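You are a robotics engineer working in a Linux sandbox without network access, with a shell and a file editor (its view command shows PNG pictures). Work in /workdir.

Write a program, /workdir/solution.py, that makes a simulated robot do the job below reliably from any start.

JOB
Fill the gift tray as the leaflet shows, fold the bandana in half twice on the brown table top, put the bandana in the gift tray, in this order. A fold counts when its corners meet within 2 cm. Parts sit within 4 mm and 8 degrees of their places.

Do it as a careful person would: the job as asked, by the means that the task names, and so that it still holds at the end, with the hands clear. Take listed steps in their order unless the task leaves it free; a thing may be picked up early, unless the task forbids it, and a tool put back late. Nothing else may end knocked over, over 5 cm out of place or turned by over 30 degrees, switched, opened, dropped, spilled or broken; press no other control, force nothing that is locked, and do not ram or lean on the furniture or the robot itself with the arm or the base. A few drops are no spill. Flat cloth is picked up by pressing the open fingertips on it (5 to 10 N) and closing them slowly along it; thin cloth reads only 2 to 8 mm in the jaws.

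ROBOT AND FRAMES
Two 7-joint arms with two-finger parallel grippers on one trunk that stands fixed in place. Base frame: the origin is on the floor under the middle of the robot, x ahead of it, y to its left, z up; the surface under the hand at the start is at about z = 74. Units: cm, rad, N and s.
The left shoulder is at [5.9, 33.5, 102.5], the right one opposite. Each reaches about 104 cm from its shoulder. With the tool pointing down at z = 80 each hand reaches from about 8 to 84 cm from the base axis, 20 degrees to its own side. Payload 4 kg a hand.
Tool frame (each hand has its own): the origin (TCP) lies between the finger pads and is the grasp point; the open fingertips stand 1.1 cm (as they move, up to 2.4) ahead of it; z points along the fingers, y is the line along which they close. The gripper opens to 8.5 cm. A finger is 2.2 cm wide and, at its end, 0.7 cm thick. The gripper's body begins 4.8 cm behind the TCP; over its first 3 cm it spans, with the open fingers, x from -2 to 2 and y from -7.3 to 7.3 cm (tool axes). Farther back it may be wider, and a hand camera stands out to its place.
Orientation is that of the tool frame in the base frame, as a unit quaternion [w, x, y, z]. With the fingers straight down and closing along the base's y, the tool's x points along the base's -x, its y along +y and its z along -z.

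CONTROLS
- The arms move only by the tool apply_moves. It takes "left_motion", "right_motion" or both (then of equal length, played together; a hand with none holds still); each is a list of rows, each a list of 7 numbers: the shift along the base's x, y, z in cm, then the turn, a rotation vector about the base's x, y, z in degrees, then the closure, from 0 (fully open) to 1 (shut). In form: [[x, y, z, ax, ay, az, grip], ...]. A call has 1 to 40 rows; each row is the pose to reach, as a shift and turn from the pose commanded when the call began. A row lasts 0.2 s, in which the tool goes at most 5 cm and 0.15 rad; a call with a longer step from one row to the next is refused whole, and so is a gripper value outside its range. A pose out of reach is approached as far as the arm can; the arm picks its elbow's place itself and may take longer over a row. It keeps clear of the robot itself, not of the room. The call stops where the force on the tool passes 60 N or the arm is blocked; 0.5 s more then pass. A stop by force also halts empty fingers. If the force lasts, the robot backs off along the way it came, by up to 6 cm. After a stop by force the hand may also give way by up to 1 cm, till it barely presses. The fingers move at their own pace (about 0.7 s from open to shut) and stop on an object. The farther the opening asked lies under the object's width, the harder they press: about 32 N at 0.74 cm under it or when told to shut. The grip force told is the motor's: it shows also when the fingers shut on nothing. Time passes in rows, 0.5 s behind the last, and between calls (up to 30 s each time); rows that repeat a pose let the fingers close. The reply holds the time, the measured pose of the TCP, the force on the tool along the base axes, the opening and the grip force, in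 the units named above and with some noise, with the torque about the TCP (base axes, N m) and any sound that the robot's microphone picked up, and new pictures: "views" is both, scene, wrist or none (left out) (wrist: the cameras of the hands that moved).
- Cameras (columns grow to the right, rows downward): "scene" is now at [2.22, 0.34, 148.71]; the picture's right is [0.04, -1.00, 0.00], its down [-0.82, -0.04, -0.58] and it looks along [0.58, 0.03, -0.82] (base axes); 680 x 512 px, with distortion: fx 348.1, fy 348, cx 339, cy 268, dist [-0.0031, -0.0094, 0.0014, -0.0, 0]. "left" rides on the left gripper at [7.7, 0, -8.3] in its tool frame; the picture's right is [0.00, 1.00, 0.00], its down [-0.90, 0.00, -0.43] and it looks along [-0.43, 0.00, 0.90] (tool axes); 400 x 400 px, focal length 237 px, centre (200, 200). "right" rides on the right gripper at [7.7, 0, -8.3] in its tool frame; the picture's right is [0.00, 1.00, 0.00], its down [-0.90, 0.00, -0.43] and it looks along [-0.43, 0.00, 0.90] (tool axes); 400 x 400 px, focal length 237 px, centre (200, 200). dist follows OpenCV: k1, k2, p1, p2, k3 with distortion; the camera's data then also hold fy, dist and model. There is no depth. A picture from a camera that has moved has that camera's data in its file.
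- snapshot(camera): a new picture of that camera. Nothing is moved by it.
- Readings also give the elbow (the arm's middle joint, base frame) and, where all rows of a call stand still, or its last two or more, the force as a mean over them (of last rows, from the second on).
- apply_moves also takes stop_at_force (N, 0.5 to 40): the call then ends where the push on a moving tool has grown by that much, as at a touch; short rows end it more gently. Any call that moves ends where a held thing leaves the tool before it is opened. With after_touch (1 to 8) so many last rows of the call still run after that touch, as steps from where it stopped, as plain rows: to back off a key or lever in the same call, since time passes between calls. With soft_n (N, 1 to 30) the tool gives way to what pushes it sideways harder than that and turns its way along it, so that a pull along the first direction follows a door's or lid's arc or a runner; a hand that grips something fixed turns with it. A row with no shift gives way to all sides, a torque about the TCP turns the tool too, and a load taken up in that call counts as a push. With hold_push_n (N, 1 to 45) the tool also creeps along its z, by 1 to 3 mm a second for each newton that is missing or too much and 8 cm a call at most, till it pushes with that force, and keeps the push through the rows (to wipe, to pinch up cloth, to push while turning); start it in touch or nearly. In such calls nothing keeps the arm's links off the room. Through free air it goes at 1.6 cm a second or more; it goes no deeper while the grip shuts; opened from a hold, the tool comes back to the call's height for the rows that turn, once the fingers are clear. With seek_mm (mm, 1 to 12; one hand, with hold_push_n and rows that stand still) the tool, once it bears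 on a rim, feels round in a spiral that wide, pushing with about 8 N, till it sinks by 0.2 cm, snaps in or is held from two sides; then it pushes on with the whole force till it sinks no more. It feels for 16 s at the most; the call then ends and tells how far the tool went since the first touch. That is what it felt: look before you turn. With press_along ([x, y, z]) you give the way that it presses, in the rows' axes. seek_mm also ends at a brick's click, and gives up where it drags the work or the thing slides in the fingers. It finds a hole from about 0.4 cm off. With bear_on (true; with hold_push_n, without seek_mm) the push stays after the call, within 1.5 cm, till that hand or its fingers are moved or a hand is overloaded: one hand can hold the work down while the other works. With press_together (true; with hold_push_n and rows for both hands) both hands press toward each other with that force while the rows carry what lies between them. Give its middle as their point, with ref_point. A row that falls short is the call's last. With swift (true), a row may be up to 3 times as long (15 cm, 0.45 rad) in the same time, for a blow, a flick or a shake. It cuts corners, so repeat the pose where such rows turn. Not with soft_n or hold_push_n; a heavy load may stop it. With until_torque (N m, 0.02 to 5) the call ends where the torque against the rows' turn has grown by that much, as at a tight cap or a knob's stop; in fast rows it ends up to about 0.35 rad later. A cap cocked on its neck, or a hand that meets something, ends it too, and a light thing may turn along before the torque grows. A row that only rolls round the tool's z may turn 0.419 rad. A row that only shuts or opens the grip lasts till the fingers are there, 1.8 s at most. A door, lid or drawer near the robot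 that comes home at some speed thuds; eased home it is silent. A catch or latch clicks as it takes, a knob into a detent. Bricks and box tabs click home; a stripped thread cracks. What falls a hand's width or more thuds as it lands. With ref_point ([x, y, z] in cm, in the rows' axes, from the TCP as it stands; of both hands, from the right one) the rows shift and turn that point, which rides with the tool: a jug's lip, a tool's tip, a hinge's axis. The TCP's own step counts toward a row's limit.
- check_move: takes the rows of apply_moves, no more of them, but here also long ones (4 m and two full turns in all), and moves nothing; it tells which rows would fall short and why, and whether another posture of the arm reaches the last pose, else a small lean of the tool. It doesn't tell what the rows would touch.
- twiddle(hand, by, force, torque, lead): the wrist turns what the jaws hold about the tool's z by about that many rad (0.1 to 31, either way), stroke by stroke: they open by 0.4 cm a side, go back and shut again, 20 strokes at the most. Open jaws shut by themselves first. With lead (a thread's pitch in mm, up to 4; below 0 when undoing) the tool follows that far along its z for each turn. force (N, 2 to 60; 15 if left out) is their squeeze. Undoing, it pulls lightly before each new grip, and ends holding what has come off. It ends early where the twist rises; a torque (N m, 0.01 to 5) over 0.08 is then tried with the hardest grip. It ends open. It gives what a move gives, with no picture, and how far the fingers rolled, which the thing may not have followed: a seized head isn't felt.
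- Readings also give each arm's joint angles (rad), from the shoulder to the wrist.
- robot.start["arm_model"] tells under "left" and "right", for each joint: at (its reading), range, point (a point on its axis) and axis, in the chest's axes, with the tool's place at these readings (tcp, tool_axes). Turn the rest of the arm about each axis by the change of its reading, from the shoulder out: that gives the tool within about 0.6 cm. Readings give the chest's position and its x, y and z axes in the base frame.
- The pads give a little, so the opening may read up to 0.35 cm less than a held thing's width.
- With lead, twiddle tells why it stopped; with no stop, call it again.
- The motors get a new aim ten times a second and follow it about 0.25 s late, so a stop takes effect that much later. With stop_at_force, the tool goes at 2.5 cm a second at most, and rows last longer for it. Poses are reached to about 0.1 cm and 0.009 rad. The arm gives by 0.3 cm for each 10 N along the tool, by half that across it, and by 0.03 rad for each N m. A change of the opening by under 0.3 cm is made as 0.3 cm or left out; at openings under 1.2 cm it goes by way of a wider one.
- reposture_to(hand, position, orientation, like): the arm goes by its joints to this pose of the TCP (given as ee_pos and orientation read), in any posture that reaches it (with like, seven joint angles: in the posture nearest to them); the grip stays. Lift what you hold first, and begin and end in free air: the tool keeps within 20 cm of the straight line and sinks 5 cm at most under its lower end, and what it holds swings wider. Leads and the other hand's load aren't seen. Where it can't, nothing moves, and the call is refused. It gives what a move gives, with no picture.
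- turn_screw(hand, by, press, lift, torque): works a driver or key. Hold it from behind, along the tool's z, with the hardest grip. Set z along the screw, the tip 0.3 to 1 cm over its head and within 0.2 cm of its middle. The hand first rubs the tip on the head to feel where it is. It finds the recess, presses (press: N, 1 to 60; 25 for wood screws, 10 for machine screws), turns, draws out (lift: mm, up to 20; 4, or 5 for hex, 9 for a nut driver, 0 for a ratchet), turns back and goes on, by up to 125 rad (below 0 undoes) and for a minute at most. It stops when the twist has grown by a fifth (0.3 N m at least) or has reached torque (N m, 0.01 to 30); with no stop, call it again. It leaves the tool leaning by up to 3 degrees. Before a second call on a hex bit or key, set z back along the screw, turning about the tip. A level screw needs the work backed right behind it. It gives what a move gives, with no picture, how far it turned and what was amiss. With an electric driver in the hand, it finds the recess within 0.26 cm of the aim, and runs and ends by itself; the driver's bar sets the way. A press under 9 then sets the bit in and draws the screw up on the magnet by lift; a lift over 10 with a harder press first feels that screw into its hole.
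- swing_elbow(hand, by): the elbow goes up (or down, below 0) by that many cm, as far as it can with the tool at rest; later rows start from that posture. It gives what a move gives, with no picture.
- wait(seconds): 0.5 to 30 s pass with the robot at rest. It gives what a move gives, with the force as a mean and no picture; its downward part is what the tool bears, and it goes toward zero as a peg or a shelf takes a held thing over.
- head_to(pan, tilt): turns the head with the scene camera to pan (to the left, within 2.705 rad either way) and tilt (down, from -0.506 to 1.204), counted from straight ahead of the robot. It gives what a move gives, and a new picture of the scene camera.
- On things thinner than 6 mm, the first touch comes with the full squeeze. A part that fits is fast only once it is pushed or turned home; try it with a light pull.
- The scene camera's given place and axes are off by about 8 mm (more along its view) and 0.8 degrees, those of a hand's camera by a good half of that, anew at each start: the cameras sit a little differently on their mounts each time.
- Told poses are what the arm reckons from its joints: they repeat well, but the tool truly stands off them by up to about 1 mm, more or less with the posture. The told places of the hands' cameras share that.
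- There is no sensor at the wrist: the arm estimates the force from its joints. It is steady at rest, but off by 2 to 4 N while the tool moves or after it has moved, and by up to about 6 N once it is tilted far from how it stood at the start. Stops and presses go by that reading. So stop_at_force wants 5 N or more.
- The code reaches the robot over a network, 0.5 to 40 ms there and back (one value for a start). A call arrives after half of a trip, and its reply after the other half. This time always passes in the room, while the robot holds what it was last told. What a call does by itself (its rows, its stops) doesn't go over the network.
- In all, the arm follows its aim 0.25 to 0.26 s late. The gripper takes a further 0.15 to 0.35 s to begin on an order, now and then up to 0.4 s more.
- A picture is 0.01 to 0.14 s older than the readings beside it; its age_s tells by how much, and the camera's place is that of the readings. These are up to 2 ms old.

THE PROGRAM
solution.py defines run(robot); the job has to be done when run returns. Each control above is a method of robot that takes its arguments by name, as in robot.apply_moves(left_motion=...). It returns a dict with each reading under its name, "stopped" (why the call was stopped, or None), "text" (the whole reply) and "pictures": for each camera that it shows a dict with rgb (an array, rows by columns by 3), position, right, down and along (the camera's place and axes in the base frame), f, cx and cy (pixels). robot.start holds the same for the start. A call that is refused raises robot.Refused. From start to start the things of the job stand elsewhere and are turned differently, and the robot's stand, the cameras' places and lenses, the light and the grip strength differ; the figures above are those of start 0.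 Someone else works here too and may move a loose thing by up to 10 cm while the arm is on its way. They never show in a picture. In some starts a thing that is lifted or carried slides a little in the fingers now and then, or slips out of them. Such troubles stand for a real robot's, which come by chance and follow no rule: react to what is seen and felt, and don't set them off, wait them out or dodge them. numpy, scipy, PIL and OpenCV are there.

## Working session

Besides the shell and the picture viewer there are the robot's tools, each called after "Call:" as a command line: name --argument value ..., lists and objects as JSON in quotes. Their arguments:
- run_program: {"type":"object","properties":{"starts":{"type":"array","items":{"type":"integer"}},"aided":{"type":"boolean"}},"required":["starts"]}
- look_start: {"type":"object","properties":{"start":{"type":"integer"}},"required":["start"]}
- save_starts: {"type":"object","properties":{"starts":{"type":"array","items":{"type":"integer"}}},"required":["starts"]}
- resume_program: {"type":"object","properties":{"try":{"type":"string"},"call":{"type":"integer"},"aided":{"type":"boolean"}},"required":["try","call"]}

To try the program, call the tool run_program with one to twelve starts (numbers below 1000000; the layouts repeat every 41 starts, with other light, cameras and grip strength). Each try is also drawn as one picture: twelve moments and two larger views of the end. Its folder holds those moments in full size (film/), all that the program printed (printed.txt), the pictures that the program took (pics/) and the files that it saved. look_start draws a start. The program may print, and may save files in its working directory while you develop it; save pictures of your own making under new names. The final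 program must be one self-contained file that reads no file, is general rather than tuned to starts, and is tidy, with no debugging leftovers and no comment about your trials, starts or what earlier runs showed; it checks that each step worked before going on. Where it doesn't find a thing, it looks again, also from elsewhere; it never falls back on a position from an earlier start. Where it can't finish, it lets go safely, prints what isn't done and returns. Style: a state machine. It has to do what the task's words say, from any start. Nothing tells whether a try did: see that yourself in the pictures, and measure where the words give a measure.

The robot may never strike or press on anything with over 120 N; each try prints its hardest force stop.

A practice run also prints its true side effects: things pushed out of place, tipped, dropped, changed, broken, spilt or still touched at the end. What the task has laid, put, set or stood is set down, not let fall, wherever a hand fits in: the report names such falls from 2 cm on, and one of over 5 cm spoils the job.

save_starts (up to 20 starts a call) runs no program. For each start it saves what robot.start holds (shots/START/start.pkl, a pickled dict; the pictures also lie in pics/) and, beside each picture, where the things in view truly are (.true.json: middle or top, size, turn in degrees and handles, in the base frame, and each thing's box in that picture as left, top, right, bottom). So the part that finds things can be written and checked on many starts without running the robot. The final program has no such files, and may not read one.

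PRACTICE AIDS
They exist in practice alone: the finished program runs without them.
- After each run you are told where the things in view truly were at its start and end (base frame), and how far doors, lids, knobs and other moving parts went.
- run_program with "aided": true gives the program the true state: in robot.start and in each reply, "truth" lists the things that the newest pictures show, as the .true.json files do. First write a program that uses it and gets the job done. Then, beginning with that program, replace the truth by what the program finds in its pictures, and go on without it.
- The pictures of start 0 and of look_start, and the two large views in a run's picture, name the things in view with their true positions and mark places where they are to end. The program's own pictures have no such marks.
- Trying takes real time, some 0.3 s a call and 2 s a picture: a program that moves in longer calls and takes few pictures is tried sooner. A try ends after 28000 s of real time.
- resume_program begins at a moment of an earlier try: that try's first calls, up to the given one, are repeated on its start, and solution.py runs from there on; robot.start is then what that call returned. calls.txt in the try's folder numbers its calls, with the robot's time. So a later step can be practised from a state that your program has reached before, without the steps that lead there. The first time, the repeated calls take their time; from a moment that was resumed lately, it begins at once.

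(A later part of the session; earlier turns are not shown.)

```bash
cd /workdir; cat src/c_vision.py
```

```text
# ---------------------------------------------------------------- seeing

def tip_reach(opening):
    """How far the fingertips stand ahead of the TCP."""
    return np.sqrt(32.66 - (opening / 2 - .55) ** 2) - 3.255


def finger_shades(opening):
    """Boxes in the tool frame that cover all that the palm and the fingers hide from the hand's camera."""
    tip, palm = tip_reach(opening), Solid(0, 0, (3.6, 7), -8, -4.9)
    return [palm] + [Solid(0, side * (opening / 2 + middle), size, tip - far, tip - near) for side in (-1, 1)
                     for middle, size, far, near in ((.6, (2.6, 1.6), 2, -.2), (1., (2.8, 2.4), 4, 1.2), (1.9, (3.6, 4.2), 7.5, 3))]


def filled(mask):
    """A mask rid of specks, with its narrow gaps and its holes closed."""
    mask = cv2.morphologyEx(mask.astype(np.uint8), cv2.MORPH_OPEN, np.ones((2, 2), np.uint8))
    return ndimage.binary_fill_holes(cv2.morphologyEx(mask, cv2.MORPH_CLOSE, np.ones((15, 15), np.uint8)))


class Camera:
    """What is learnt about one camera: the error of its mount (cm, degrees), and how it shows the table's brown."""

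    def __init__(self):
        self.mount, self.calibrated, self.brown = np.zeros(6), False, None


class View:
    """One picture, with the camera that took it, its hand's tool at that moment, and points along the arms in view."""

    def __init__(self, picture, camera, tool=None, opening=0., limbs=()):
        axes = np.array([picture['right'], picture['down'], picture['along']]).T
        self.told = Frame(picture['position'], Rotation.from_matrix(axes).as_matrix())
        self.camera, self.tool, self.limbs = camera, tool, limbs
        self.shades = finger_shades(opening) if tool else []
        self.f, self.centre = vec(picture['f'], picture.get('fy', picture['f'])), vec(picture['cx'], picture['cy']) - .5
        rgb = np.asarray(picture['rgb'], np.float32)
        if picture.get('dist') is not None:
            lens = np.array([[self.f[0], 0, self.centre[0]], [0, self.f[1], self.centre[1]], [0, 0, 1]])
            rgb = cv2.undistort(rgb, lens, vec(*picture['dist']))
        self.rgb, self.size = cv2.GaussianBlur(rgb, (0, 0), .7), vec(*rgb.shape[1::-1])

    def colour(self):
        """A mask for each colour, told by red and blue against green and by brightness, all against the table's."""
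        if self.camera.brown is None:
            self.camera.brown = self.table_colour()
        logs = np.log(self.rgb + 4) - self.camera.brown
        red, blue, light = logs[..., 0] - logs[..., 1], logs[..., 2] - logs[..., 1], logs.mean(2)
        brown = (np.abs(red) < .12) & (np.abs(blue + 1.7 * red) < .15)
        return {
            'brown': brown,
            'gold': (blue + 2 * red < -.21) & (blue < -.04) & (red > -.2) & (red < .3),
            'green': (red < -.2) & (blue < np.minimum(-.25 - red, .15)),
            'teal': (red < -.62) & (blue > .22) & (blue < .52),
            'blue': (red < -.1) & (blue > .2 + .7 * np.minimum(-red, .3) + .25 * np.maximum(-.45 - red, 0)),
            'red': (red > .05) & (blue > .08) & (blue + red > .28),
            'pale': (red > -.45) & (red < -.13) & (blue > .02) & (blue < .43) & (light > -.1),
            'black': (light < -.6) & (red < -.1) & (blue > .05) & (blue < .4)}

    @property
    def eye(self):
        return self.told @ Frame(self.camera.mount[:3], turn(self.camera.mount[3:]))

    def logs_at(self, points):
        pixels = self.project(points)
        return np.log(self.sample(pixels[None, self.inside(pixels)])[0] + 4)

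    def table_colour(self):
        """The commonest brown in the direction of the table top."""
        found = self.logs_at(np.array(list(itertools.product(range(35, 90), range(-65, 45), [TABLE])), float))
        tint, middle = found[:, [0, 2]] - found[:, [1]], vec(.33, -.38)
        for width in (.18, .13, .1, .1):
            apart = norm(tint - middle, axis=1)
            chosen = apart <= max(width, np.quantile(apart, .05))
            middle = np.median(tint[chosen], 0)
        return np.median(found[chosen], 0)

    def take_colours_from(self, tray_pose):
        """The table's sheen shifts its colour in close views; the tray's matt floor is the steadier standard."""
        floor = np.array(list(itertools.product(range(-6, 7), range(-8, 9), [TRAY_WALL])), float)
        self.camera.brown = np.median(self.logs_at(tray_pose(floor)), 0) - (.58, .815, 1.)

    def project(self, points):
        q = self.eye.inv(points)
        return q[..., :2] / np.maximum(q[..., 2:], .5) * self.f + self.centre

    def inside(self, pixels, margin=1):
        return ((pixels >= margin) & (pixels <= self.size - 1 - margin)).all(-1)

    def ground(self, pixels, z):
        """Where the rays of these pixels meet the level z."""
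        eye = self.eye
        rays = np.c_[(pixels - self.centre) / self.f, np.ones(len(pixels))] @ eye.R.T
        return eye.p + rays * ((z - eye.p[2]) / np.minimum(rays[:, 2], -.05))[:, None]

    def sample(self, pixels, image=None):
        pixels = pixels.astype(np.float32)
        return cv2.remap(self.rgb if image is None else image, pixels[..., 0], pixels[..., 1], cv2.INTER_CUBIC,
                         borderMode=cv2.BORDER_REPLICATE)

    def sees(self, points, placed, own=None):
        """Which points are in the picture and hidden neither by the fingers nor by the placed things."""
        eye, seen = self.eye.p, self.inside(self.project(points), 4)
        for thing, pose in placed.items():
            local, origin = pose.inv(points), pose.inv(eye)
            for solid in thing.solids:
                seen &= ~solid.hides(local, origin, -.09 if thing is own else .1)
        for solid in self.shades:
            seen &= ~solid.hides(self.tool.inv(points), self.tool.inv(eye))
        return seen

    def cover(self, placed):
        """A mask of the pixels that the arms, the fingers and the placed things take up."""
        mask = np.zeros(self.rgb.shape[:2], np.uint8)
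        corners = np.array(list(itertools.product((-1, 1), repeat=3)))
        shapes = [(pose, solid, 3 if thing.name == 'leaflet' else .3) for thing, pose in placed.items() for solid in thing.solids]
        for pose, solid, margin in shapes + [(self.tool, solid, 0) for solid in self.shades]:
            points = pose(solid.mid + corners * (solid.half + margin))
            if self.eye.inv(points)[:, 2].max() > 1:
                cv2.fillConvexPoly(mask, cv2.convexHull(np.round(self.project(points)).astype(np.int32)), 1)
        for point in self.limbs:
            depth = self.eye.inv(point)[2]
            if depth > 12:
                cv2.circle(mask, np.round(self.project(point)).astype(int).tolist(), int(8 * self.f[0] / depth), 1, -1)
        return mask > 0

    def cloth(self):
        """A mask of the bandana with its white pattern."""
        return filled(self.colour['teal'])

    def pattern(self):
        """A mask of the white pattern in a picture from close over the bandana, where nothing else is so poor in red."""
        red, green, _ = np.moveaxis(self.rgb, 2, 0)
        teal = red < .7 * green
        return filled(teal) & ~teal & (red > .75 * np.median(green[teal]))


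class Finder:
    """Finds a thing by colour: a pose is good where its shape covers its colours and just outside they end."""

    def __init__(self, thing, views, others):
        self.thing, self.views, self.maps = thing, views, []
        colours = [solid.colour for solid in thing.looks]
        for view in views:
            unknown = view.cover(others) | view.colour['black'] | view.cloth()
            against = np.where(view.colour['brown'], -1, -.3)
            self.maps.append(np.array([np.pad(np.where(view.colour[c], 1, against) * ~unknown, 1) for c in colours]))

    def skin(self, looks, grow):
        skins = [solid.grown(grow).skin(self.thing.grain) for solid in looks]
        parts = [(points, areas, np.full(len(points), index)) for index, (points, areas) in enumerate(skins)]
        points, areas, colour = (np.concatenate(column) for column in zip(*parts))
        scatter = np.random.default_rng(0).uniform(-.4, .4, points.shape) * self.thing.grain
        return points + np.cross(scatter, areas / norm(areas, axis=1, keepdims=True)), areas, colour

    def rate(self, skins, R, p):
        """For each pose its score, and the share of its visible area that shows its colours."""
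        sums = np.zeros((2, 3, len(p)))
        for view, evidence in zip(self.views, self.maps):
            eye = view.eye
            spin, shift = (eye.R.T @ R).astype(np.float32), eye.inv(p).astype(np.float32)
            for k, (points, areas, colour) in enumerate(skins):
                q = spin @ points.T.astype(np.float32) + shift[:, :, None]
                depth = np.maximum(q[:, 2], 2)
                area = np.maximum(-((spin @ areas.T.astype(np.float32)) * q).sum(1), 0) / depth ** 3 * view.f[0] ** 2
                u, v = (np.clip(q[:, i] / depth * view.f[i] + view.centre[i] + 1.5, 0, view.size[i] + 1).astype(int) for i in (0, 1))
                found = evidence[colour, v, u]
                sums[k] += (area * found).sum(1), (area * (found > 0)).sum(1), (area * (found != 0)).sum(1)
        (score, coloured, seen), (_, coloured_wide, seen_wide) = sums
        spill = np.clip((coloured_wide - coloured) / np.maximum(seen_wide - seen, .15 * seen + 1), 0, 1)
        return score + .3 * coloured - 1.2 * spill * coloured, coloured / (seen + 10)

    def spots(self, z, rng):
        """Places at the level z within the blobs of the thing's colour; those in a blob of about its size count most."""
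        spots, chances = [], []
        for view, evidence in zip(self.views, self.maps):
            _, labels, blobs, centres = cv2.connectedComponentsWithStats((evidence[0, 1:-1, 1:-1] > 0).astype(np.uint8))
            v, u = np.nonzero(labels)
            inward = rng.uniform(size=(len(u), 1)) ** .3
            spots.append(view.ground(np.c_[u, v] * (1 - inward) + centres[labels[v, u]] * inward, z))
            area = blobs[labels[v, u], cv2.CC_STAT_AREA] * (norm(spots[-1] - view.eye.p, axis=1) / view.f[0]) ** 2
            ratio = area / (4 * self.thing.looks[0].half[0] * self.thing.looks[0].half[1])
            chances.append(np.minimum(3 * ratio, 1) / np.maximum(ratio / 3, 1) ** 2)
        return np.vstack(spots), np.concatenate(chances)

    def search(self, allowed, floor, rest, rng=np.random.default_rng(0)):
        """The best pose in this way of resting whose place passes the test allowed, and its share; None if nothing shows."""
        looks = self.thing.looks_in(rest)
        middle, skins = rest(looks[0].mid), [self.skin(looks, grow) for grow in (0, .7 * self.thing.grain)]
        spots, chances = self.spots(TABLE + middle[2], rng)
        chances = chances * allowed(spots)
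        if not chances.any():
            return None
        count = int(np.clip(np.count_nonzero(chances), 400, 2500))
        tries = np.c_[spots[rng.choice(len(spots), count, p=chances / chances.sum()), :2], rng.uniform(0, 360, count)]
        for spread in (2., 1.4, 1., .7, .5, .3, .2, .12, .07):
            R = Rotation.from_euler('z', tries[:, 2:], degrees=True).as_matrix()
            p = np.c_[tries[:, :2], np.zeros(len(tries)) + floor(tries[:, :2])] + R @ (rest.p - at_height(middle, 0))
            score, share = self.rate(skins, R @ rest.R, p)
            order = np.argsort(-np.where(allowed(p), score, -np.inf))[:int(4 + 25 * spread)]
            scatter = spread * self.thing.grain * vec(1, 1, 50 / self.thing.radius)
            tries = np.vstack([tries[order], np.repeat(tries[order], 8, 0) + rng.normal(size=(8 * len(order), 3)) * scatter])
            tries[len(order)::4, 2] += 90 * (spread > .9)
        return Frame(p[order[0]], R[order[0]] @ rest.R), share[order[0]]


class Match:
    """The edges of a picture that lie nearest to the visible edges of a thing, within about sigma pixels."""

    def __init__(self, view, thing, placed, sigma):
        self.view, self.thing, pose = view, thing, placed[thing]
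        edges = thing.edges_in(pose, view.eye.p)
        rays = edges[:, :3] - pose.inv(view.eye.p)
        end_on = np.abs((rays * edges[:, 3:]).sum(1)) > .95 * norm(rays, axis=1)
        edges = edges[view.sees(pose(edges[:, :3]), placed, thing) & ~end_on]
        self.points, self.count, self.agreeing = edges[:, :3], len(edges), 0
        if not len(edges):
            return
        pixels = view.project(pose(self.points))
        along = view.project(pose(self.points + .05 * edges[:, 3:])) - pixels
        self.normals = along[:, ::-1] * (1, -1) / np.maximum(norm(along, axis=1, keepdims=True), 1e-9)
        steps = np.arange(-3 * sigma - 1, 3 * sigma + 1.01, .5)
        profile = view.sample(pixels[:, None] + self.normals[:, None] * steps[:, None])
        change, steps = profile[:, 2:] - profile[:, :-2], steps[1:-1]
        slope = norm(change, axis=2)
        if thing.pale:
            slope *= (change[..., 2] > 0) | (edges[:, 5:] > 0)
        peak = np.pad((slope[:, 1:-1] >= slope[:, 2:]) & (slope[:, 1:-1] >= slope[:, :-2]), ((0, 0), (1, 1)))
        k = np.clip((peak * np.minimum(slope, 30) * np.exp(-.5 * (steps / sigma) ** 2)).argmax(1), 1, len(steps) - 2)
        rows = np.arange(len(k))
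        before, top, after = slope[rows, k - 1], slope[rows, k], slope[rows, k + 1]
        offset = steps[k] + .25 * (before - after) / np.minimum(before - 2 * top + after, -1e-6) * peak[rows, k]
        self.pixels = pixels + self.normals * offset[:, None]
        self.weights = np.clip((top - 3) / 12, 0, 1) * peak[rows, k]
        self.agreeing = int(((self.weights > .2) & (np.abs(offset) < 1.3)).sum())

    def linear(self, pose):
        """The misses in pixels, and how they change with the thing's pose and with the camera's mount."""
        eye, points = self.view.eye, pose(self.points)
        q = eye.inv(points)
        across = self.normals * self.view.f / q[:, 2:]
        a = np.c_[across, -(across * q[:, :2]).sum(1) / q[:, 2]]
        world = a @ eye.R.T
        miss = ((self.view.project(points) - self.pixels) * self.normals).sum(1)
        return miss, np.c_[world, np.radians(np.cross(points - pose.p, world))], -np.c_[a, np.radians(np.cross(q, a))]


def freedom(shifts, turns, axes=np.eye(3)):
    """How far a pose may be off along and about the given axes (cm, degrees), as the weights of a prior."""
    return np.kron(np.eye(2), axes) @ np.diag(1 / np.r_[shifts, turns] ** 2) @ np.kron(np.eye(2), axes.T)


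ON_THE_TABLE = freedom((3, 3, .02), (.02, .02, 30))


def solve(matches, placed, priors, sigma, camera=None):
    """Moves the things in priors (thing: expected pose and freedom), and the camera's mount, onto the matches."""
    slot = {thing: np.arange(6) + 6 * k + 6 for k, thing in enumerate(priors)}
    for _ in range(3):
        H, g = np.zeros((6 + 6 * len(slot),) * 2), np.zeros(6 + 6 * len(slot))
        H[:6, :6] = np.eye(6) * (3 if camera else 1e12)
        g[:6] = 3 * camera.mount if camera else 0
        for thing, (expected, weight) in priors.items():
            H[np.ix_(slot[thing], slot[thing])] = weight
            g[slot[thing]] = weight @ np.r_[placed[thing].p - expected.p, turn_of(placed[thing].R @ expected.R.T)]
        for match in matches:
            if match.count:
                miss, by_pose, by_mount = match.linear(placed[match.thing])
                J, index = np.c_[by_mount, by_pose], np.r_[:6, slot[match.thing]]
                weight = match.weights / (1 + (miss / (.6 * sigma)) ** 2) ** 2
                H[np.ix_(index, index)] += J.T @ (weight[:, None] * J)
                g[index] += J.T @ (weight * miss)
        step = -np.linalg.solve(H, g)
        for thing, index in slot.items():
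            placed[thing] = placed[thing].shifted(step[index[:3]]).turned(step[index[3:]])
        if camera:
            camera.mount = camera.mount + step[:6]


def fit(views, placed, priors, camera=None, sigmas=(4, 3, 2, 1.4, 1)):
    """Fits the things in priors to the pictures' edges. Tells for each how many edge points agree, and their share."""
    catch = min(view.f[0] / norm(view.eye.p - placed[thing].p) * thing.pale for view in views for thing in priors)
    for sigma in [wide for wide in (10, 6.5) if wide < catch] + list(sigmas):
        matches = [Match(view, thing, placed, sigma) for view in views for thing in priors]
        solve(matches, placed, priors, sigma, camera)
    result = {}
    for thing in priors:
        agreeing, count = np.sum([(m.agreeing, m.count) for m in matches if m.thing is thing], 0)
        result[thing] = agreeing, agreeing / max(count, 1)
    return result


def find_leaflet(view, others):
    """The leaflet's pose by its foot: a pale line as long as itself, with bare table before it and beside it."""
    x, y = np.meshgrid(np.arange(30, 130, .5), np.arange(-100, 60, .5), indexing='ij')
    pixels, known = view.project(np.stack([x, y, 0 * x + TABLE], -1)), ~view.cover(others) & ~view.cloth()
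    contrast = view.sample(pixels, (known * (view.colour['pale'] * 1. - view.colour['brown'])).astype(np.float32)) * view.inside(pixels)
    offsets, best = np.stack(np.meshgrid(*[np.arange(-30, 30.1, .5)] * 2, 0, indexing='ij'), -1)[:, :, 0], (.55, None)
    for yaw in range(-130, -49, 2):
        along, behind, _ = np.moveaxis(frame(yaw=yaw).inv(offsets), -1, 0)
        face, front = (np.abs(along) < 20.5) & (behind > 0) & (behind < 1.5), (np.abs(along) < 21) & (behind < 0) & (behind > -1.5)
        beside = (np.abs(along) > 22) & (np.abs(along) < 27) & (behind > 0) & (behind < 1.5)
        score = cv2.filter2D(contrast, -1, .4 * face / face.sum() - .3 * front / front.sum() - .3 * beside / beside.sum())
        k = np.unravel_index(score.argmax(), score.shape)
        if score[k] > best[0]:
            best = score[k], frame(x[k], y[k], TABLE, yaw) @ Frame(R=turn((-27, 0, 0)))
    print('  leaflet', best[0], best[1] and (best[1].p, heading(best[1].R[:, 0])))  #D
    return best[1]


def divider_slip(view, pose):
    """How far the held divider is off this pose along itself, by where its gold ends under the camera."""
    end, steps = np.sign(pose.inv(view.eye.p)[0]), np.arange(-1.6, 1.61, .04)
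    pixels = view.project(pose([[(end * (10.45 + step), 0, z) for step in steps] for z in (0, 3.56)]))
    gold = view.sample(pixels, view.colour['gold'].astype(np.float32)).min(0)
    last = np.argmax(np.cumsum(gold - .5))
    return end * steps[last] if 5 < last < len(steps) - 5 and view.inside(pixels[:, last + 4]).all() else 0.


def lid_shows(view, pose):
    """Whether the dark band under the pot's lid is at the end of it where this pose has the lid."""
    facing, heights = heading(pose.inv(view.eye.p)), np.arange(.3, 2.91, .1)
    points = pose([[1.6 * towards(facing + aside) + z * UP for z in heights] for aside in range(-30, 31, 10)])
    blue = view.sample(view.project(points))[..., 2].mean(0)
    return heights[np.argmax(ndimage.grey_closing(blue, 9) - blue)] > 1.6


def rib_signs(views, placed, tray):
    """How much more the tray's walls show ribs where its pose expects them than at the other end."""
    signs = []
    for end in (1, -1):
        total = 1e-6
        for view, side in itertools.product(views, (-1, 1)):
            grid = np.stack(np.meshgrid(side * np.linspace(10.1, 10.4, 4), end * (SLOT_Y + np.arange(-2, 2.01, .1)), (2.4, 2.95),
                                        indexing='ij'), -1)
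            points = placed[tray](grid.transpose(0, 2, 1, 3).reshape(8, -1, 3))
            if view.sees(points[-1], {t: pose for t, pose in placed.items() if t is not tray}).all():
                light = np.log(view.sample(view.project(points)).mean(2) + 4).reshape(4, 2, -1).mean(0)
                total += np.abs(light - ndimage.gaussian_filter1d(light, 6, mode='nearest'))[:, 6:-6].mean()
        signs.append(total)
    return signs[0] / signs[1]
```

```bash
cd /workdir; cat src/d_motion.py; cat src/e_scene.py
```

```text
# ---------------------------------------------------------------- moving

HANDS, WIDE_OPEN = ('left', 'right'), 8.5
FINGERS_DOWN = np.diag([-1., 1., -1.])
WRIST_TO_TCP, ARM_SPAN = 30.95, (28., 71.5)        # the span from shoulder to wrist in which the arm works well
RESTING_JOINTS = [-.4, .35, .9, 1.7, -.3, 1.2, .3]


class Trouble(Exception):
    """A step that did not work."""


class Stance:
    """A tool pose as its TCP, its yaw (counted on past a full turn) and the lean of the fingers, with the opening."""

    def __init__(self, p, yaw, lean=(0, 0), opening=WIDE_OPEN):
        self.p, self.yaw, self.lean, self.opening = vec(*p), float(yaw), vec(*lean[:2]), opening

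    @classmethod
    def of(cls, tool, near_yaw, opening):
        fingers = tool.R[:, 2]
        lean = level(fingers) * angle_between(fingers, -UP)
        upright = turn(np.cross(lean, UP)).T @ tool.R @ FINGERS_DOWN
        return cls(tool.p, nearest_turn(heading(upright[:, 0]), near_yaw), lean, opening)

    @classmethod
    def by_tips(cls, tips, yaw, lean, opening):
        stance = cls(tips, yaw, lean, opening)
        return stance.but(by=-stance.tool.R[:, 2] * tip_reach(opening))

    @property
    def tool(self):
        return Frame(self.p, turn((self.lean[1], -self.lean[0], 0)) @ turn((0, 0, self.yaw)) @ FINGERS_DOWN)

    def but(self, by=(0, 0, 0), z=None, opening=None):
        p = self.p + by
        return Stance(p if z is None else at_height(p, z), self.yaw, self.lean, self.opening if opening is None else opening)

    def mix(self, other, t):
        """The stance part of the way to another. A lean that has gone round with the yaw does so on the way: the load stays level."""
        spin, lean, final = other.yaw - self.yaw, complex(*self.lean), complex(*other.lean)
        round_with = min((0, np.radians(spin)), key=lambda angle: abs(final * np.exp(-1j * angle) - lean))
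        lean = (lean + (final * np.exp(-1j * round_with) - lean) * t) * np.exp(1j * round_with * t)
        return Stance(self.p + (other.p - self.p) * t, self.yaw + spin * t, (lean.real, lean.imag), self.opening + (other.opening - self.opening) * t)

    def steps_to(self, other, step):
        turning = np.hypot(other.yaw - self.yaw, 1.3 * norm(other.lean - self.lean))
        return max(1, int(np.ceil(max(norm(other.p - self.p) / step, turning / min(8, 3 + 4 * step)) - 1e-6)))


class Arm:
    """The kinematics of one arm, to try a way in thought before going it."""

    def __init__(self, start, hand):
        model, chest = start['arm_model'][hand], Frame(start['chest position'], np.array(start['chest axes']).T)
        self.zero, self.range = vec(*model['at']), np.array(model['range'])
        self.pivots, self.axes = chest(model['point']), [unit(chest.R @ axis) for axis in model['axis']]
        self.tool = chest @ Frame(model['tcp'], Rotation.from_matrix(np.array(model['tool_axes']).T).as_matrix())
        self.shoulder = vec(5.9, 33.5 if hand == 'left' else -33.5, 102.5)

    def bearing(self, p):
        return heading(p - self.shoulder)

    def span(self, tool):
        return norm(tool.p - WRIST_TO_TCP * tool.R[:, 2] - self.shoulder)

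    def stance(self, tool, opening):
        """The stance of this tool pose that keeps the last joint nearest to its middle."""
        return Stance.of(tool, self.bearing(tool.p) + 180, opening)

    def braced(self, stance, push):
        """The stance to ask for so that the arm, which gives up and outward, takes this one under a downward push."""
        outward = level(stance.p - self.shoulder) * push
        return Stance(stance.p - .024 * outward - .075 * push * UP, stance.yaw, stance.lean - .05 * outward[:2], stance.opening)

    def forward(self, q):
        R, shift, pivots, axes = np.eye(3), np.zeros(3), [], []
        for pivot, axis, angle in zip(self.pivots, self.axes, q - self.zero):
            pivots.append(R @ pivot + shift)
            axes.append(R @ axis)
            R = R @ cv2.Rodrigues(axis * angle)[0]
            shift = pivots[-1] - R @ pivot
        p = R @ self.tool.p + shift
        return p, R @ self.tool.R, np.vstack([np.cross(axes, p - np.array(pivots)).T, 30 * np.array(axes).T])

    def follow(self, q, stances):
        """The joint angles at the end of a way through these stances; None where the arm can't go it."""
        q = vec(*q)
        slack = np.minimum(np.minimum(q - self.range[:, 0], self.range[:, 1] - q) - .03, .08)
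        for a, b in zip(stances, stances[1:]):
            n = int(np.ceil(a.steps_to(b, 5) / 2))
            for goal in (a.mix(b, (k + 1) / n).tool for k in range(n)):
                for _ in range(10):
                    p, R, J = self.forward(q)
                    miss = np.r_[goal.p - p, 30 * cv2.Rodrigues(goal.R @ R.T)[0].ravel()]
                    if norm(miss) < .15:
                        break
                    q += J.T @ np.linalg.solve(J @ J.T + .5 * np.eye(6), miss * min(1, 6 / norm(miss)))
                else:
                    return None
                if (q < self.range[:, 0] + slack).any() or (q > self.range[:, 1] - slack).any():
                    return None
        return q


class Body:
    """The robot: its arms, its cameras and its latest readings."""

    def __init__(self, robot):
        self.robot, self.reading = robot, robot.start
        self.arms = {hand: Arm(robot.start, hand) for hand in HANDS}
        self.cameras = {name: Camera() for name in HANDS + ('scene',)}
        self.asked = {hand: WIDE_OPEN for hand in HANDS}

    def joints(self, hand):
        return self.reading[hand + '_joint angles']

    def width(self, hand):
        return self.reading[hand + '_gripper_width']

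    def holds(self, hand):
        return self.reading[hand + '_grasp_force'] > 3 and self.width(hand) > .12

    def tool(self, hand):
        w, x, y, z = self.reading[hand + '_orientation']
        return Frame(self.reading[hand + '_ee_pos'], Rotation.from_quat([x, y, z, w]).as_matrix())

    def stance(self, hand):
        tool, roll = self.tool(hand), np.degrees(self.joints(hand)[6]) * (1 if hand == 'right' else -1)
        return Stance.of(tool, self.arms[hand].bearing(tool.p) + 180 + roll, self.asked[hand])

    def can_go(self, hand, way):
        return self.arms[hand].follow(self.joints(hand), [self.stance(hand)] + way) is not None

    def view(self, name):
        self.reading = {**self.reading, **self.robot.snapshot(camera=name)}
        picture, camera = self.reading['pictures'][name], self.cameras[name]
        if name in HANDS:
            return View(picture, camera, self.tool(name), self.width(name))
        return View(picture, camera, limbs=np.vstack([self.limbs(hand) for hand in HANDS]))

    def limbs(self, hand):
        """Points along an arm, from the trunk to the hand."""
        shoulder, tool = self.arms[hand].shoulder, self.tool(hand)
        joints = [shoulder * (0, .3, 1), shoulder, self.reading[hand + '_elbow'], tool((0, 0, -WRIST_TO_TCP)), tool((0, 0, -5))]
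        return np.vstack([np.linspace(a, b, 12) for a, b in zip(joints, joints[1:])])

    def go(self, ways, step=4.5, rest=0, **options):
        """Takes each hand through its list of stances, all in step. Tells why the move was stopped, or None."""
        rows, last = {hand: [] for hand in ways}, {hand: self.stance(hand) for hand in ways}
        for goals in zip(*ways.values()):
            n = max(last[hand].steps_to(goal, step) for hand, goal in zip(ways, goals))
            for hand, goal in zip(ways, goals):
                rows[hand] += [last[hand].mix(goal, (k + 1) / n) for k in range(n)]
                last[hand] = goal
        rows = {hand: rows[hand] + [last[hand]] * rest for hand in ways}
        while any(rows.values()):
            now = {hand: self.stance(hand) for hand in ways}
            n = min(sum(1 for _ in itertools.takewhile(lambda s: abs(s.yaw - now[hand].yaw) < 160, rows[hand][:40])) for hand in ways)
            stopped = self.send({hand: rows[hand][:n] for hand in ways}, options)
            if stopped:
                return stopped
            if not options and any(norm(self.tool(hand).p - rows[hand][n - 1].p) > 1.5 for hand in ways):
                return 'the arm fell short'
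            rows = {hand: rows[hand][n:] for hand in ways}
        return None

    def motions(self, rows):
        tools = {hand: self.tool(hand) for hand in rows}
        return {hand + '_motion': [[*(s.p - tool.p).tolist(), *turn_of(s.tool.R @ tool.R.T).tolist(),
                                    float(np.clip(1 - s.opening / WIDE_OPEN, 0, 1))] for s in rows[hand]] for hand, tool in tools.items()}

    def send(self, rows, options):
        self.reading = self.robot.apply_moves(**self.motions(rows), **options)
        self.asked.update({hand: stances[-1].opening for hand, stances in rows.items()})
        return self.reading['stopped']

    def can_go_together(self, ways):
        """Asks the robot whether the arms can go these ways in step without meeting."""
        text = self.robot.check_move(**self.motions(ways))['text']
        print('  check', text[:200])  #D
        return 'every row is in reach' in text

    def move(self, hand, *way, **settings):
        """A move through free air, which has to arrive."""
        stopped = self.go({hand: way}, **settings)
        if stopped:
            raise Trouble(f'the {hand} hand was stopped: {stopped}')

    def reposture(self, hand, stance):
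        """Takes an arm by its joints to a stance at its side, which also undoes any winding up of its joints."""
        x, y, z, w = Rotation.from_matrix(stance.tool.R).as_quat().tolist()
        self.reading = self.robot.reposture_to(hand=hand, position=stance.p.tolist(), orientation=[w, x, y, z], like=RESTING_JOINTS)

    def grip(self, hand, opening):
        return self.go({hand: [self.stance(hand).but(opening=opening)]})


# ---------------------------------------------------------------- knowing where things are

CRUISE = 89.                                        # the TCP's height on its way over the table
PARTS = ('divider', 'insert', 'yellow', 'green', 'blue', 'pink', 'pot', 'gold ring', 'silver ring')


def hand_points(opening):
    """Points on the fingers, and on the rest of the hand with its camera, in the tool frame."""
    fingers = []
    for back in (0, .6, 1.3, 2, 2.8, 3.6, 4.4, 5.2, 6, 7):
        thick, half = np.interp(back, (0, 3.6, 4.6, 6), (.75, 1.45, 2.6, 3.1)), np.interp(back, (3.2, 4.2), (1.1, 1.9))
        fingers += [(x * half, side * (opening / 2 + y * thick), tip_reach(opening) - back)
                    for x in (-1, 0, 1) for y in (0, .5, 1) for side in (-1, 1)]
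    palm = list(itertools.product((-2, 0, 2), (-2, 0, 2), (-4.8,))) + list(itertools.product((-4, 0, 4), (-6.5, -3, 0, 3, 6.5), (-8,)))
    camera = list(itertools.product((5.8, 7.7, 9.7), (-1.8, 0, 1.8), (-7.5, -11)))
    wrist = [(7.5 * x, 5 * y, z) for x, y, _ in map(towards, range(0, 360, 30)) for z in (-13, -18, -24)]
    return np.array(fingers), np.array(palm + camera + wrist, float)


def in_reach_of_view(spots):
    return (np.abs(spots[:, 0] - 70) < 45) & (np.abs(spots[:, 1] + 8) < 78)


class Scene:
    """Where the things are, and the looks and ways by which the hands find them."""

    def __init__(self, body):
        self.body, self.things = body, make_things()
        self.placed, self.hosts = {}, {}            # each thing's pose, and for a seated part what it sits in
        self.last_seen = {}
        self.tray, self.insert, self.leaflet, self.left_hand = (self.things[name] for name in ('tray', 'insert', 'leaflet', 'left hand'))

    def others(self, *things):
        return {thing: pose for thing, pose in self.placed.items() if thing not in things}

    def put(self, thing, pose):
        """Notes a thing's new pose; what sits in it goes along."""
        if thing in self.placed:
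            change = pose @ self.placed[thing].inv
            for rider in [rider for rider, host in self.hosts.items() if host is thing]:
                self.put(rider, change @ self.placed[rider])
        self.placed[thing] = pose

    def riders(self, thing):
        direct = [rider for rider, host in self.hosts.items() if host is thing]
        return direct + [further for rider in direct for further in self.riders(rider)]

    def left_holds_part(self):
        return self.left_hand in self.placed and self.body.holds('left')

    def clearance(self, points, *ignored):
        """The least distance from the points to any thing but the ignored ones, up to 3 cm."""
        least, middle = 3., points.mean(0)
        extent = norm((points - middle)[:, :2], axis=1).max()
        for thing, pose in self.others(*ignored).items():
            if thing.name in ('leaflet', 'left hand') or norm((pose.p - middle)[:2]) < extent + thing.radius + 5:
                least = min(least, thing.distance(points, pose).min())
        return least

    def floor(self, spots):
        """The height of what a thing would rest on at these places: the tray's floor or the table."""
        if self.tray not in self.placed:
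            return TABLE
        local = self.placed[self.tray].inv(np.c_[spots[:, :2], np.zeros(len(spots))])
        return TABLE + TRAY_WALL * (np.abs(local[:, :2]) < np.divide(TRAY_SIZE, 2)).all(1)

    def on_table(self, points):
        """Whether the points lie over the stretch of table that the things first took up."""
        return ((points[:, :2] > self.table[0]) & (points[:, :2] < self.table[1])).all()

    def on_bare_table(self, points):
        return self.on_table(points) and all(cv2.pointPolygonTest(self.cloth_outline, p, True) < -3 for p in points[:, :2].astype(float).tolist())

    # ---- ways

    def off_the_leaflet(self, stance):
        """The stance, drawn back from the leaflet far enough for the hand to turn there."""
        if self.leaflet not in self.placed:
            return stance
        pose = self.placed[self.leaflet]
        offset, back = stance.p - pose.p, level(pose.R[:, 2])
        near = offset @ back + 13 - .45 * (stance.p[2] - 8 - TABLE)
        return stance.but(by=-back * near) if near > 0 and abs(offset @ pose.R[:, 0]) < 36 else stance

    def way(self, start, goal, cruise=CRUISE):
        """Up, across and down from one stance to another."""
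        low, high = (stance.but(z=max(stance.p[2], cruise)) for stance in (start, goal))
        way = [low, self.off_the_leaflet(low), self.off_the_leaflet(high).but(opening=goal.opening), high, goal]
        return [b for a, b in zip([start] + way, way) if norm(a.p - b.p) + abs(a.yaw - b.yaw) > .05] or [goal]

    def travel(self, hand, goal, cruise=CRUISE, rest=1):
        self.body.move(hand, *self.way(self.body.stance(hand), goal, cruise), rest=rest)

    def park(self, *hands):
        """Takes hands out to their sides, clear of the things and of the head's view."""
        for hand in hands:
            now, p = self.body.stance(hand), vec(26, 68 if hand == 'left' else -68, 100)
            clear = self.off_the_leaflet(now.but(z=94)).but(z=max(now.p[2], 94))
            if norm(clear.p - now.p) > 2:
                self.body.go({hand: self.way(now, clear)})
            rest = Stance(p, self.body.arms[hand].bearing(p) + 180)
            try:
                self.body.reposture(hand, rest)
            except self.body.robot.Refused:
                self.body.go({hand: [Stance(p * (1.8, .7, 1), clear.yaw, opening=clear.opening)]})
                self.body.reposture(hand, rest)

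    def unwind(self):
        """Sets the right arm straight if its wrist has come to bend over backward."""
        if self.body.joints('right')[5] < -.2 and not self.body.holds('right'):
            self.park('right')

    def look(self, point, height, yaw=None, hand='right'):
        """A picture from over a point, with the wrist turned as near to yaw (from the arm's bearing) as it can be."""
        self.unwind()
        arm, now = self.body.arms[hand], self.body.stance(hand)
        bearing, outward = arm.bearing(point), level(point - arm.shoulder)
        yaw = np.clip(now.yaw - bearing, 50, 310) if yaw is None else yaw
        for lean, spin in sorted(itertools.product((0, 10, 20, 30, 40, 50, -15), (0, 30, -30, 70, -70, 120, -120)),
                                 key=lambda choice: 2.5 * abs(choice[0]) + abs(choice[1])):
            stance = Stance(point, bearing + yaw + spin, outward * lean, now.opening)
            stance = stance.but(by=-stance.tool.R[:, 2] * height)
            if (ARM_SPAN[0] < arm.span(stance.tool) < ARM_SPAN[1]
                    and self.clearance(stance.tool(np.vstack(hand_points(now.opening)))) > 2
                    and self.body.can_go(hand, self.way(now, stance))):
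                self.travel(hand, stance)
                return self.body.view(hand)
        raise Trouble('there is no place to look from')

    # ---- finding

    def settle(self, views, thing, pose):
        """A resting thing's pose refined on the edges in the pictures, how many of them agree, and their share."""
        def refined(start):
            placed = {**self.placed, thing: start}
            placed.update({rider: start @ self.placed[thing].inv @ self.placed[rider] for rider in self.riders(thing)})
            agreeing, share = fit(views, placed, {thing: (start, ON_THE_TABLE)})[thing]
            return placed[thing], agreeing, share

        best = refined(pose)
        for _ in range(2):
            if not .3 < best[2] < .9:
                break
            shifts = [best[0].R @ towards(angle) * thing.grain / 2 for angle in range(0, 360, 90)]
            other = max((refined(best[0].shifted(at_height(shift, 0))) for shift in shifts), key=lambda result: result[1])
            if other[1] < 1.1 * best[1]:
                break
            best = other
        return best

    def readings(self, thing, pose):
        """The poses that a thing's colours can't tell from this one and that are worth trying: turned by a half or a quarter."""
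        middle = Frame(pose(thing.solids[0].mid))
        angles = (0, 90, 180, 270) if thing.on_its_flank(pose) else (0, 180) if thing.radius > 10 else (0,)
        poses = [middle @ frame(yaw=angle) @ middle.inv @ pose for angle in angles]
        if thing.name in ('tray', 'divider'):
            return [max(poses, key=lambda turned: turned.R[:, 0] @ self.placed.get(thing, pose).R[:, 0])]
        return poses

    def find(self, thing, views, near=None, within=14., fallen=False):
        """Searches the pictures for a thing, upright unless it may have fallen, and keeps its pose if it shows well enough."""
        open_tray = [self.tray] if fallen and thing.looks[0].colour != 'pale' else []
        finder, refuted = Finder(thing, views, self.others(thing, *self.riders(thing), *open_tray)), []
        floor = self.floor if thing is not self.tray else lambda spots: TABLE

        def allowed(spots):
            chosen = in_reach_of_view(spots) if near is None else norm((spots - near)[:, :2], axis=1) < within
            return np.all([chosen] + [norm((spots - spot)[:, :2], axis=1) > thing.radius for spot in refuted], 0)

        for attempt in range(3):
            needed = (.65 if thing is self.tray else .78) if views[0].camera.calibrated else .42 + .15 * attempt
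            guesses, fits = list(filter(None, (finder.search(allowed, floor, rest) for rest in thing.rests[:None if fallen else 1]))), []
            for pose, coloured in guesses:
                for flip in self.readings(thing, pose) if coloured > .35 else ():
                    fits.append(self.settle(views, thing, flip))
                    print('  found', thing.name, round(coloured, 2), fits[-1][1], round(fits[-1][2], 2), fits[-1][0].p, round(heading(fits[-1][0].R[:, 0]), 1), fits[-1][0].R[2])  #D
            fits = [(agreeing * share, pose) for pose, agreeing, share in fits if share > needed and agreeing >= 12]
            if fits:
                self.put(thing, max(fits, key=lambda entry: entry[0])[1])
                return True
            refuted += [pose.p for pose, _ in guesses[:1]]
        return False

    def confirm(self, thing, view, strict=False):
        """Whether the picture shows a thing about where it is thought to be; if so, its pose is refined."""
        pose, agreeing, share = self.settle([view], thing, self.placed[thing])
        print('  confirm', thing.name, agreeing, round(share, 2), pose.p - self.placed[thing].p)  #D
        if strict or norm(pose.p - self.placed[thing].p) > .6:
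            if agreeing < 40 or share < .8:
                return False
        elif agreeing < 15 or share < (.55 if thing is self.tray else .68):
            return False
        self.put(thing, pose)
        return True

    def update(self, view, wanted=None):
        """Checks the wanted part and the loose ones in plain view. False if one has been moved: it is sought, or else forgotten."""
        unmoved = True
        for thing in [self.things[name] for name in PARTS]:
            if thing in self.placed and thing not in self.hosts and not (thing is wanted and self.left_holds_part()):
                points = self.placed[thing](thing.points)
                plain = norm(points.mean(0) - view.eye.p) < 32 and view.sees(points, self.others(thing)).mean() > .7
                if (plain or thing is wanted) and not self.confirm(thing, view):
                    before = self.placed[thing]
                    if not self.find(thing, [view], before.p, fallen=True):
                        print('! lost', thing.name)  #D
                        self.forget(thing, before.p)
                    unmoved &= thing in self.placed and alike(self.placed[thing], before, thing)
        return unmoved

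    def locate(self, *things):
        """Seeks those of the parts whose places are not known."""
        for thing in things * 2:
            if thing not in self.placed:
                self.seek(thing)

    def seek(self, thing):
        """Looks for a part from place after place: first where it was, then all over the table."""
        near, edge = self.last_seen.get(thing), self.table[0, 0]
        places = [(vec(edge + 10 + 20 * row, 15 - 24 * k, TABLE), 26, 100 + 160 * ((row + k) % 2)) for row in (0, 1) for k in range(4)]
        places.sort(key=lambda place: norm(place[0] - (self.home if near is None else near)))
        views = []
        for point, height, yaw in ([] if near is None else [(near, 17, None), (near, 24, 130)]) + places:
            views.append(self.look(at_height(point, TABLE), height, yaw))
            if self.find(thing, views[-2:], fallen=near is not None):
                return self.update(views[-1])
        raise Trouble(f'the {thing.name} is nowhere to be seen')

    def track_tray(self):
        """Makes sure of the tray's place, and seeks it if it has been moved. Gives the picture that showed it."""
        for height, yaw in ((24, None), (30, 120), (30, 240)):
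            view = self.look(self.placed[self.tray].p, height, yaw)
            if self.confirm(self.tray, view) or self.find(self.tray, [view], self.placed[self.tray].p):
                return view
        raise Trouble('the tray is not to be seen')

    def forget(self, thing, near):
        """Notes that a part is not where it should be, and about where to seek it."""
        self.placed.pop(thing, None)
        self.hosts.pop(thing, None)
        self.last_seen[thing] = near

    def overview(self):
        """Finds the large things from the head, with both hands out of the way."""
        self.park(*HANDS)
        large = [self.things[name] for name in ('insert', 'divider', 'tray')]
        for pan, tilt in ((-.1, .95), (-.45, .85), (.25, 1.05)):
            self.body.robot.head_to(pan=pan, tilt=tilt)
            view = self.body.view('scene')
            if all([thing in self.placed or self.find(thing, [view]) for thing in large]):
                leaflet = find_leaflet(view, self.placed)
                if leaflet:
                    self.placed[self.leaflet] = leaflet
                    return view
        raise Trouble('not found: ' + ', '.join(thing.name for thing in large + [self.leaflet] if thing not in self.placed))

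    def calibrate(self, views, things):
        """Finds the error of a camera's mount from its pictures of large things."""
        camera, matches = views[0].camera, []
        rough = dict(self.placed)
        for view, thing in itertools.product(views, things):
            kept = self.placed[thing]
            if view.sees(kept(thing.points), {}).mean() > .75 and self.find(thing, [view], kept.p, 4):
                if angle_between(self.placed[thing].R[:, 0], rough[thing].R[:, 0]) < 8:
                    matches.append(Match(view, thing, self.placed, 1))
                else:
                    self.placed[thing] = kept
        priors = {thing: (self.placed[thing], ON_THE_TABLE) for thing in things}
        for sigma in (40, 10, 3):
            solve(matches, self.placed, priors, sigma, camera)
        camera.calibrated = True
        for thing in things:
            fit(views, self.placed, priors, camera, (3, 2))
            self.placed[thing] = self.settle(views, thing, self.placed[thing])[0]
        return fit(views, self.placed, priors, camera, (3, 2, 1.4, 1, 1))

    def survey(self, attempt):
        """Finds all things to a fraction of a millimetre, and the error of the right hand's camera with them."""
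        self.placed, self.body.cameras['right'] = {}, Camera()
        overview = self.overview()
        middle, tray = self.placed[self.insert].p, self.placed[self.tray].p
        self.home = middle
        looks = (tray, 27, 170), (middle + (-3, -3, 0), 28, 80), (middle, 14, 110), (middle, 14, 250), (middle + (-3, 8, 0), 28, 280)
        views = [self.look(point, height, yaw + 25 * attempt * (-1) ** attempt) for point, height, yaw in looks]
        views[0].take_colours_from(self.placed[self.tray])
        result = self.calibrate(views, [self.insert, self.tray, self.things['divider']])
        print('mount', views[0].camera.mount, [(t.name, r) for t, r in result.items()])  #D
        if min(share for _, share in result.values()) < .55:
            raise Trouble('the pictures do not agree with one another')
        ribs = rib_signs(views, self.placed, self.tray)
        print('ribs', ribs)  #D
        if ribs < 1:
            self.placed[self.tray] = self.placed[self.tray].turned((0, 0, 180))
        for name in ('green', 'blue', 'pink', 'yellow', 'pot', 'gold ring', 'silver ring'):
            self.find(self.things[name], views)
        known = [thing for thing in self.placed if thing is not self.leaflet]
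        fit(views, self.placed, {thing: (self.placed[thing], ON_THE_TABLE) for thing in known}, views[0].camera, (2, 1.4, 1))
        print('mount', views[0].camera.mount)  #D
        self.map_table(overview)

    def map_table(self, overview):
        _, labels, blobs, _ = cv2.connectedComponentsWithStats(overview.cloth().astype(np.uint8))
        rows, columns = np.nonzero(labels == 1 + blobs[1:, cv2.CC_STAT_AREA].argmax())
        cloth = overview.ground(np.c_[columns, rows], TABLE)
        taken = np.vstack([cloth] + [pose(thing.points) for thing, pose in self.placed.items()])
        self.cloth_middle, self.cloth_outline = cloth.mean(0), cv2.convexHull(cloth[:, :2].astype(np.float32))
        self.table = np.array([taken.min(0), taken.max(0)])[:, :2]
        grid = np.array(list(itertools.product(range(25, 90, 3), range(-80, 30, 3), [TABLE])))
        self.table_spots = np.array([spot for spot in grid if self.on_bare_table(spot[None])])
```

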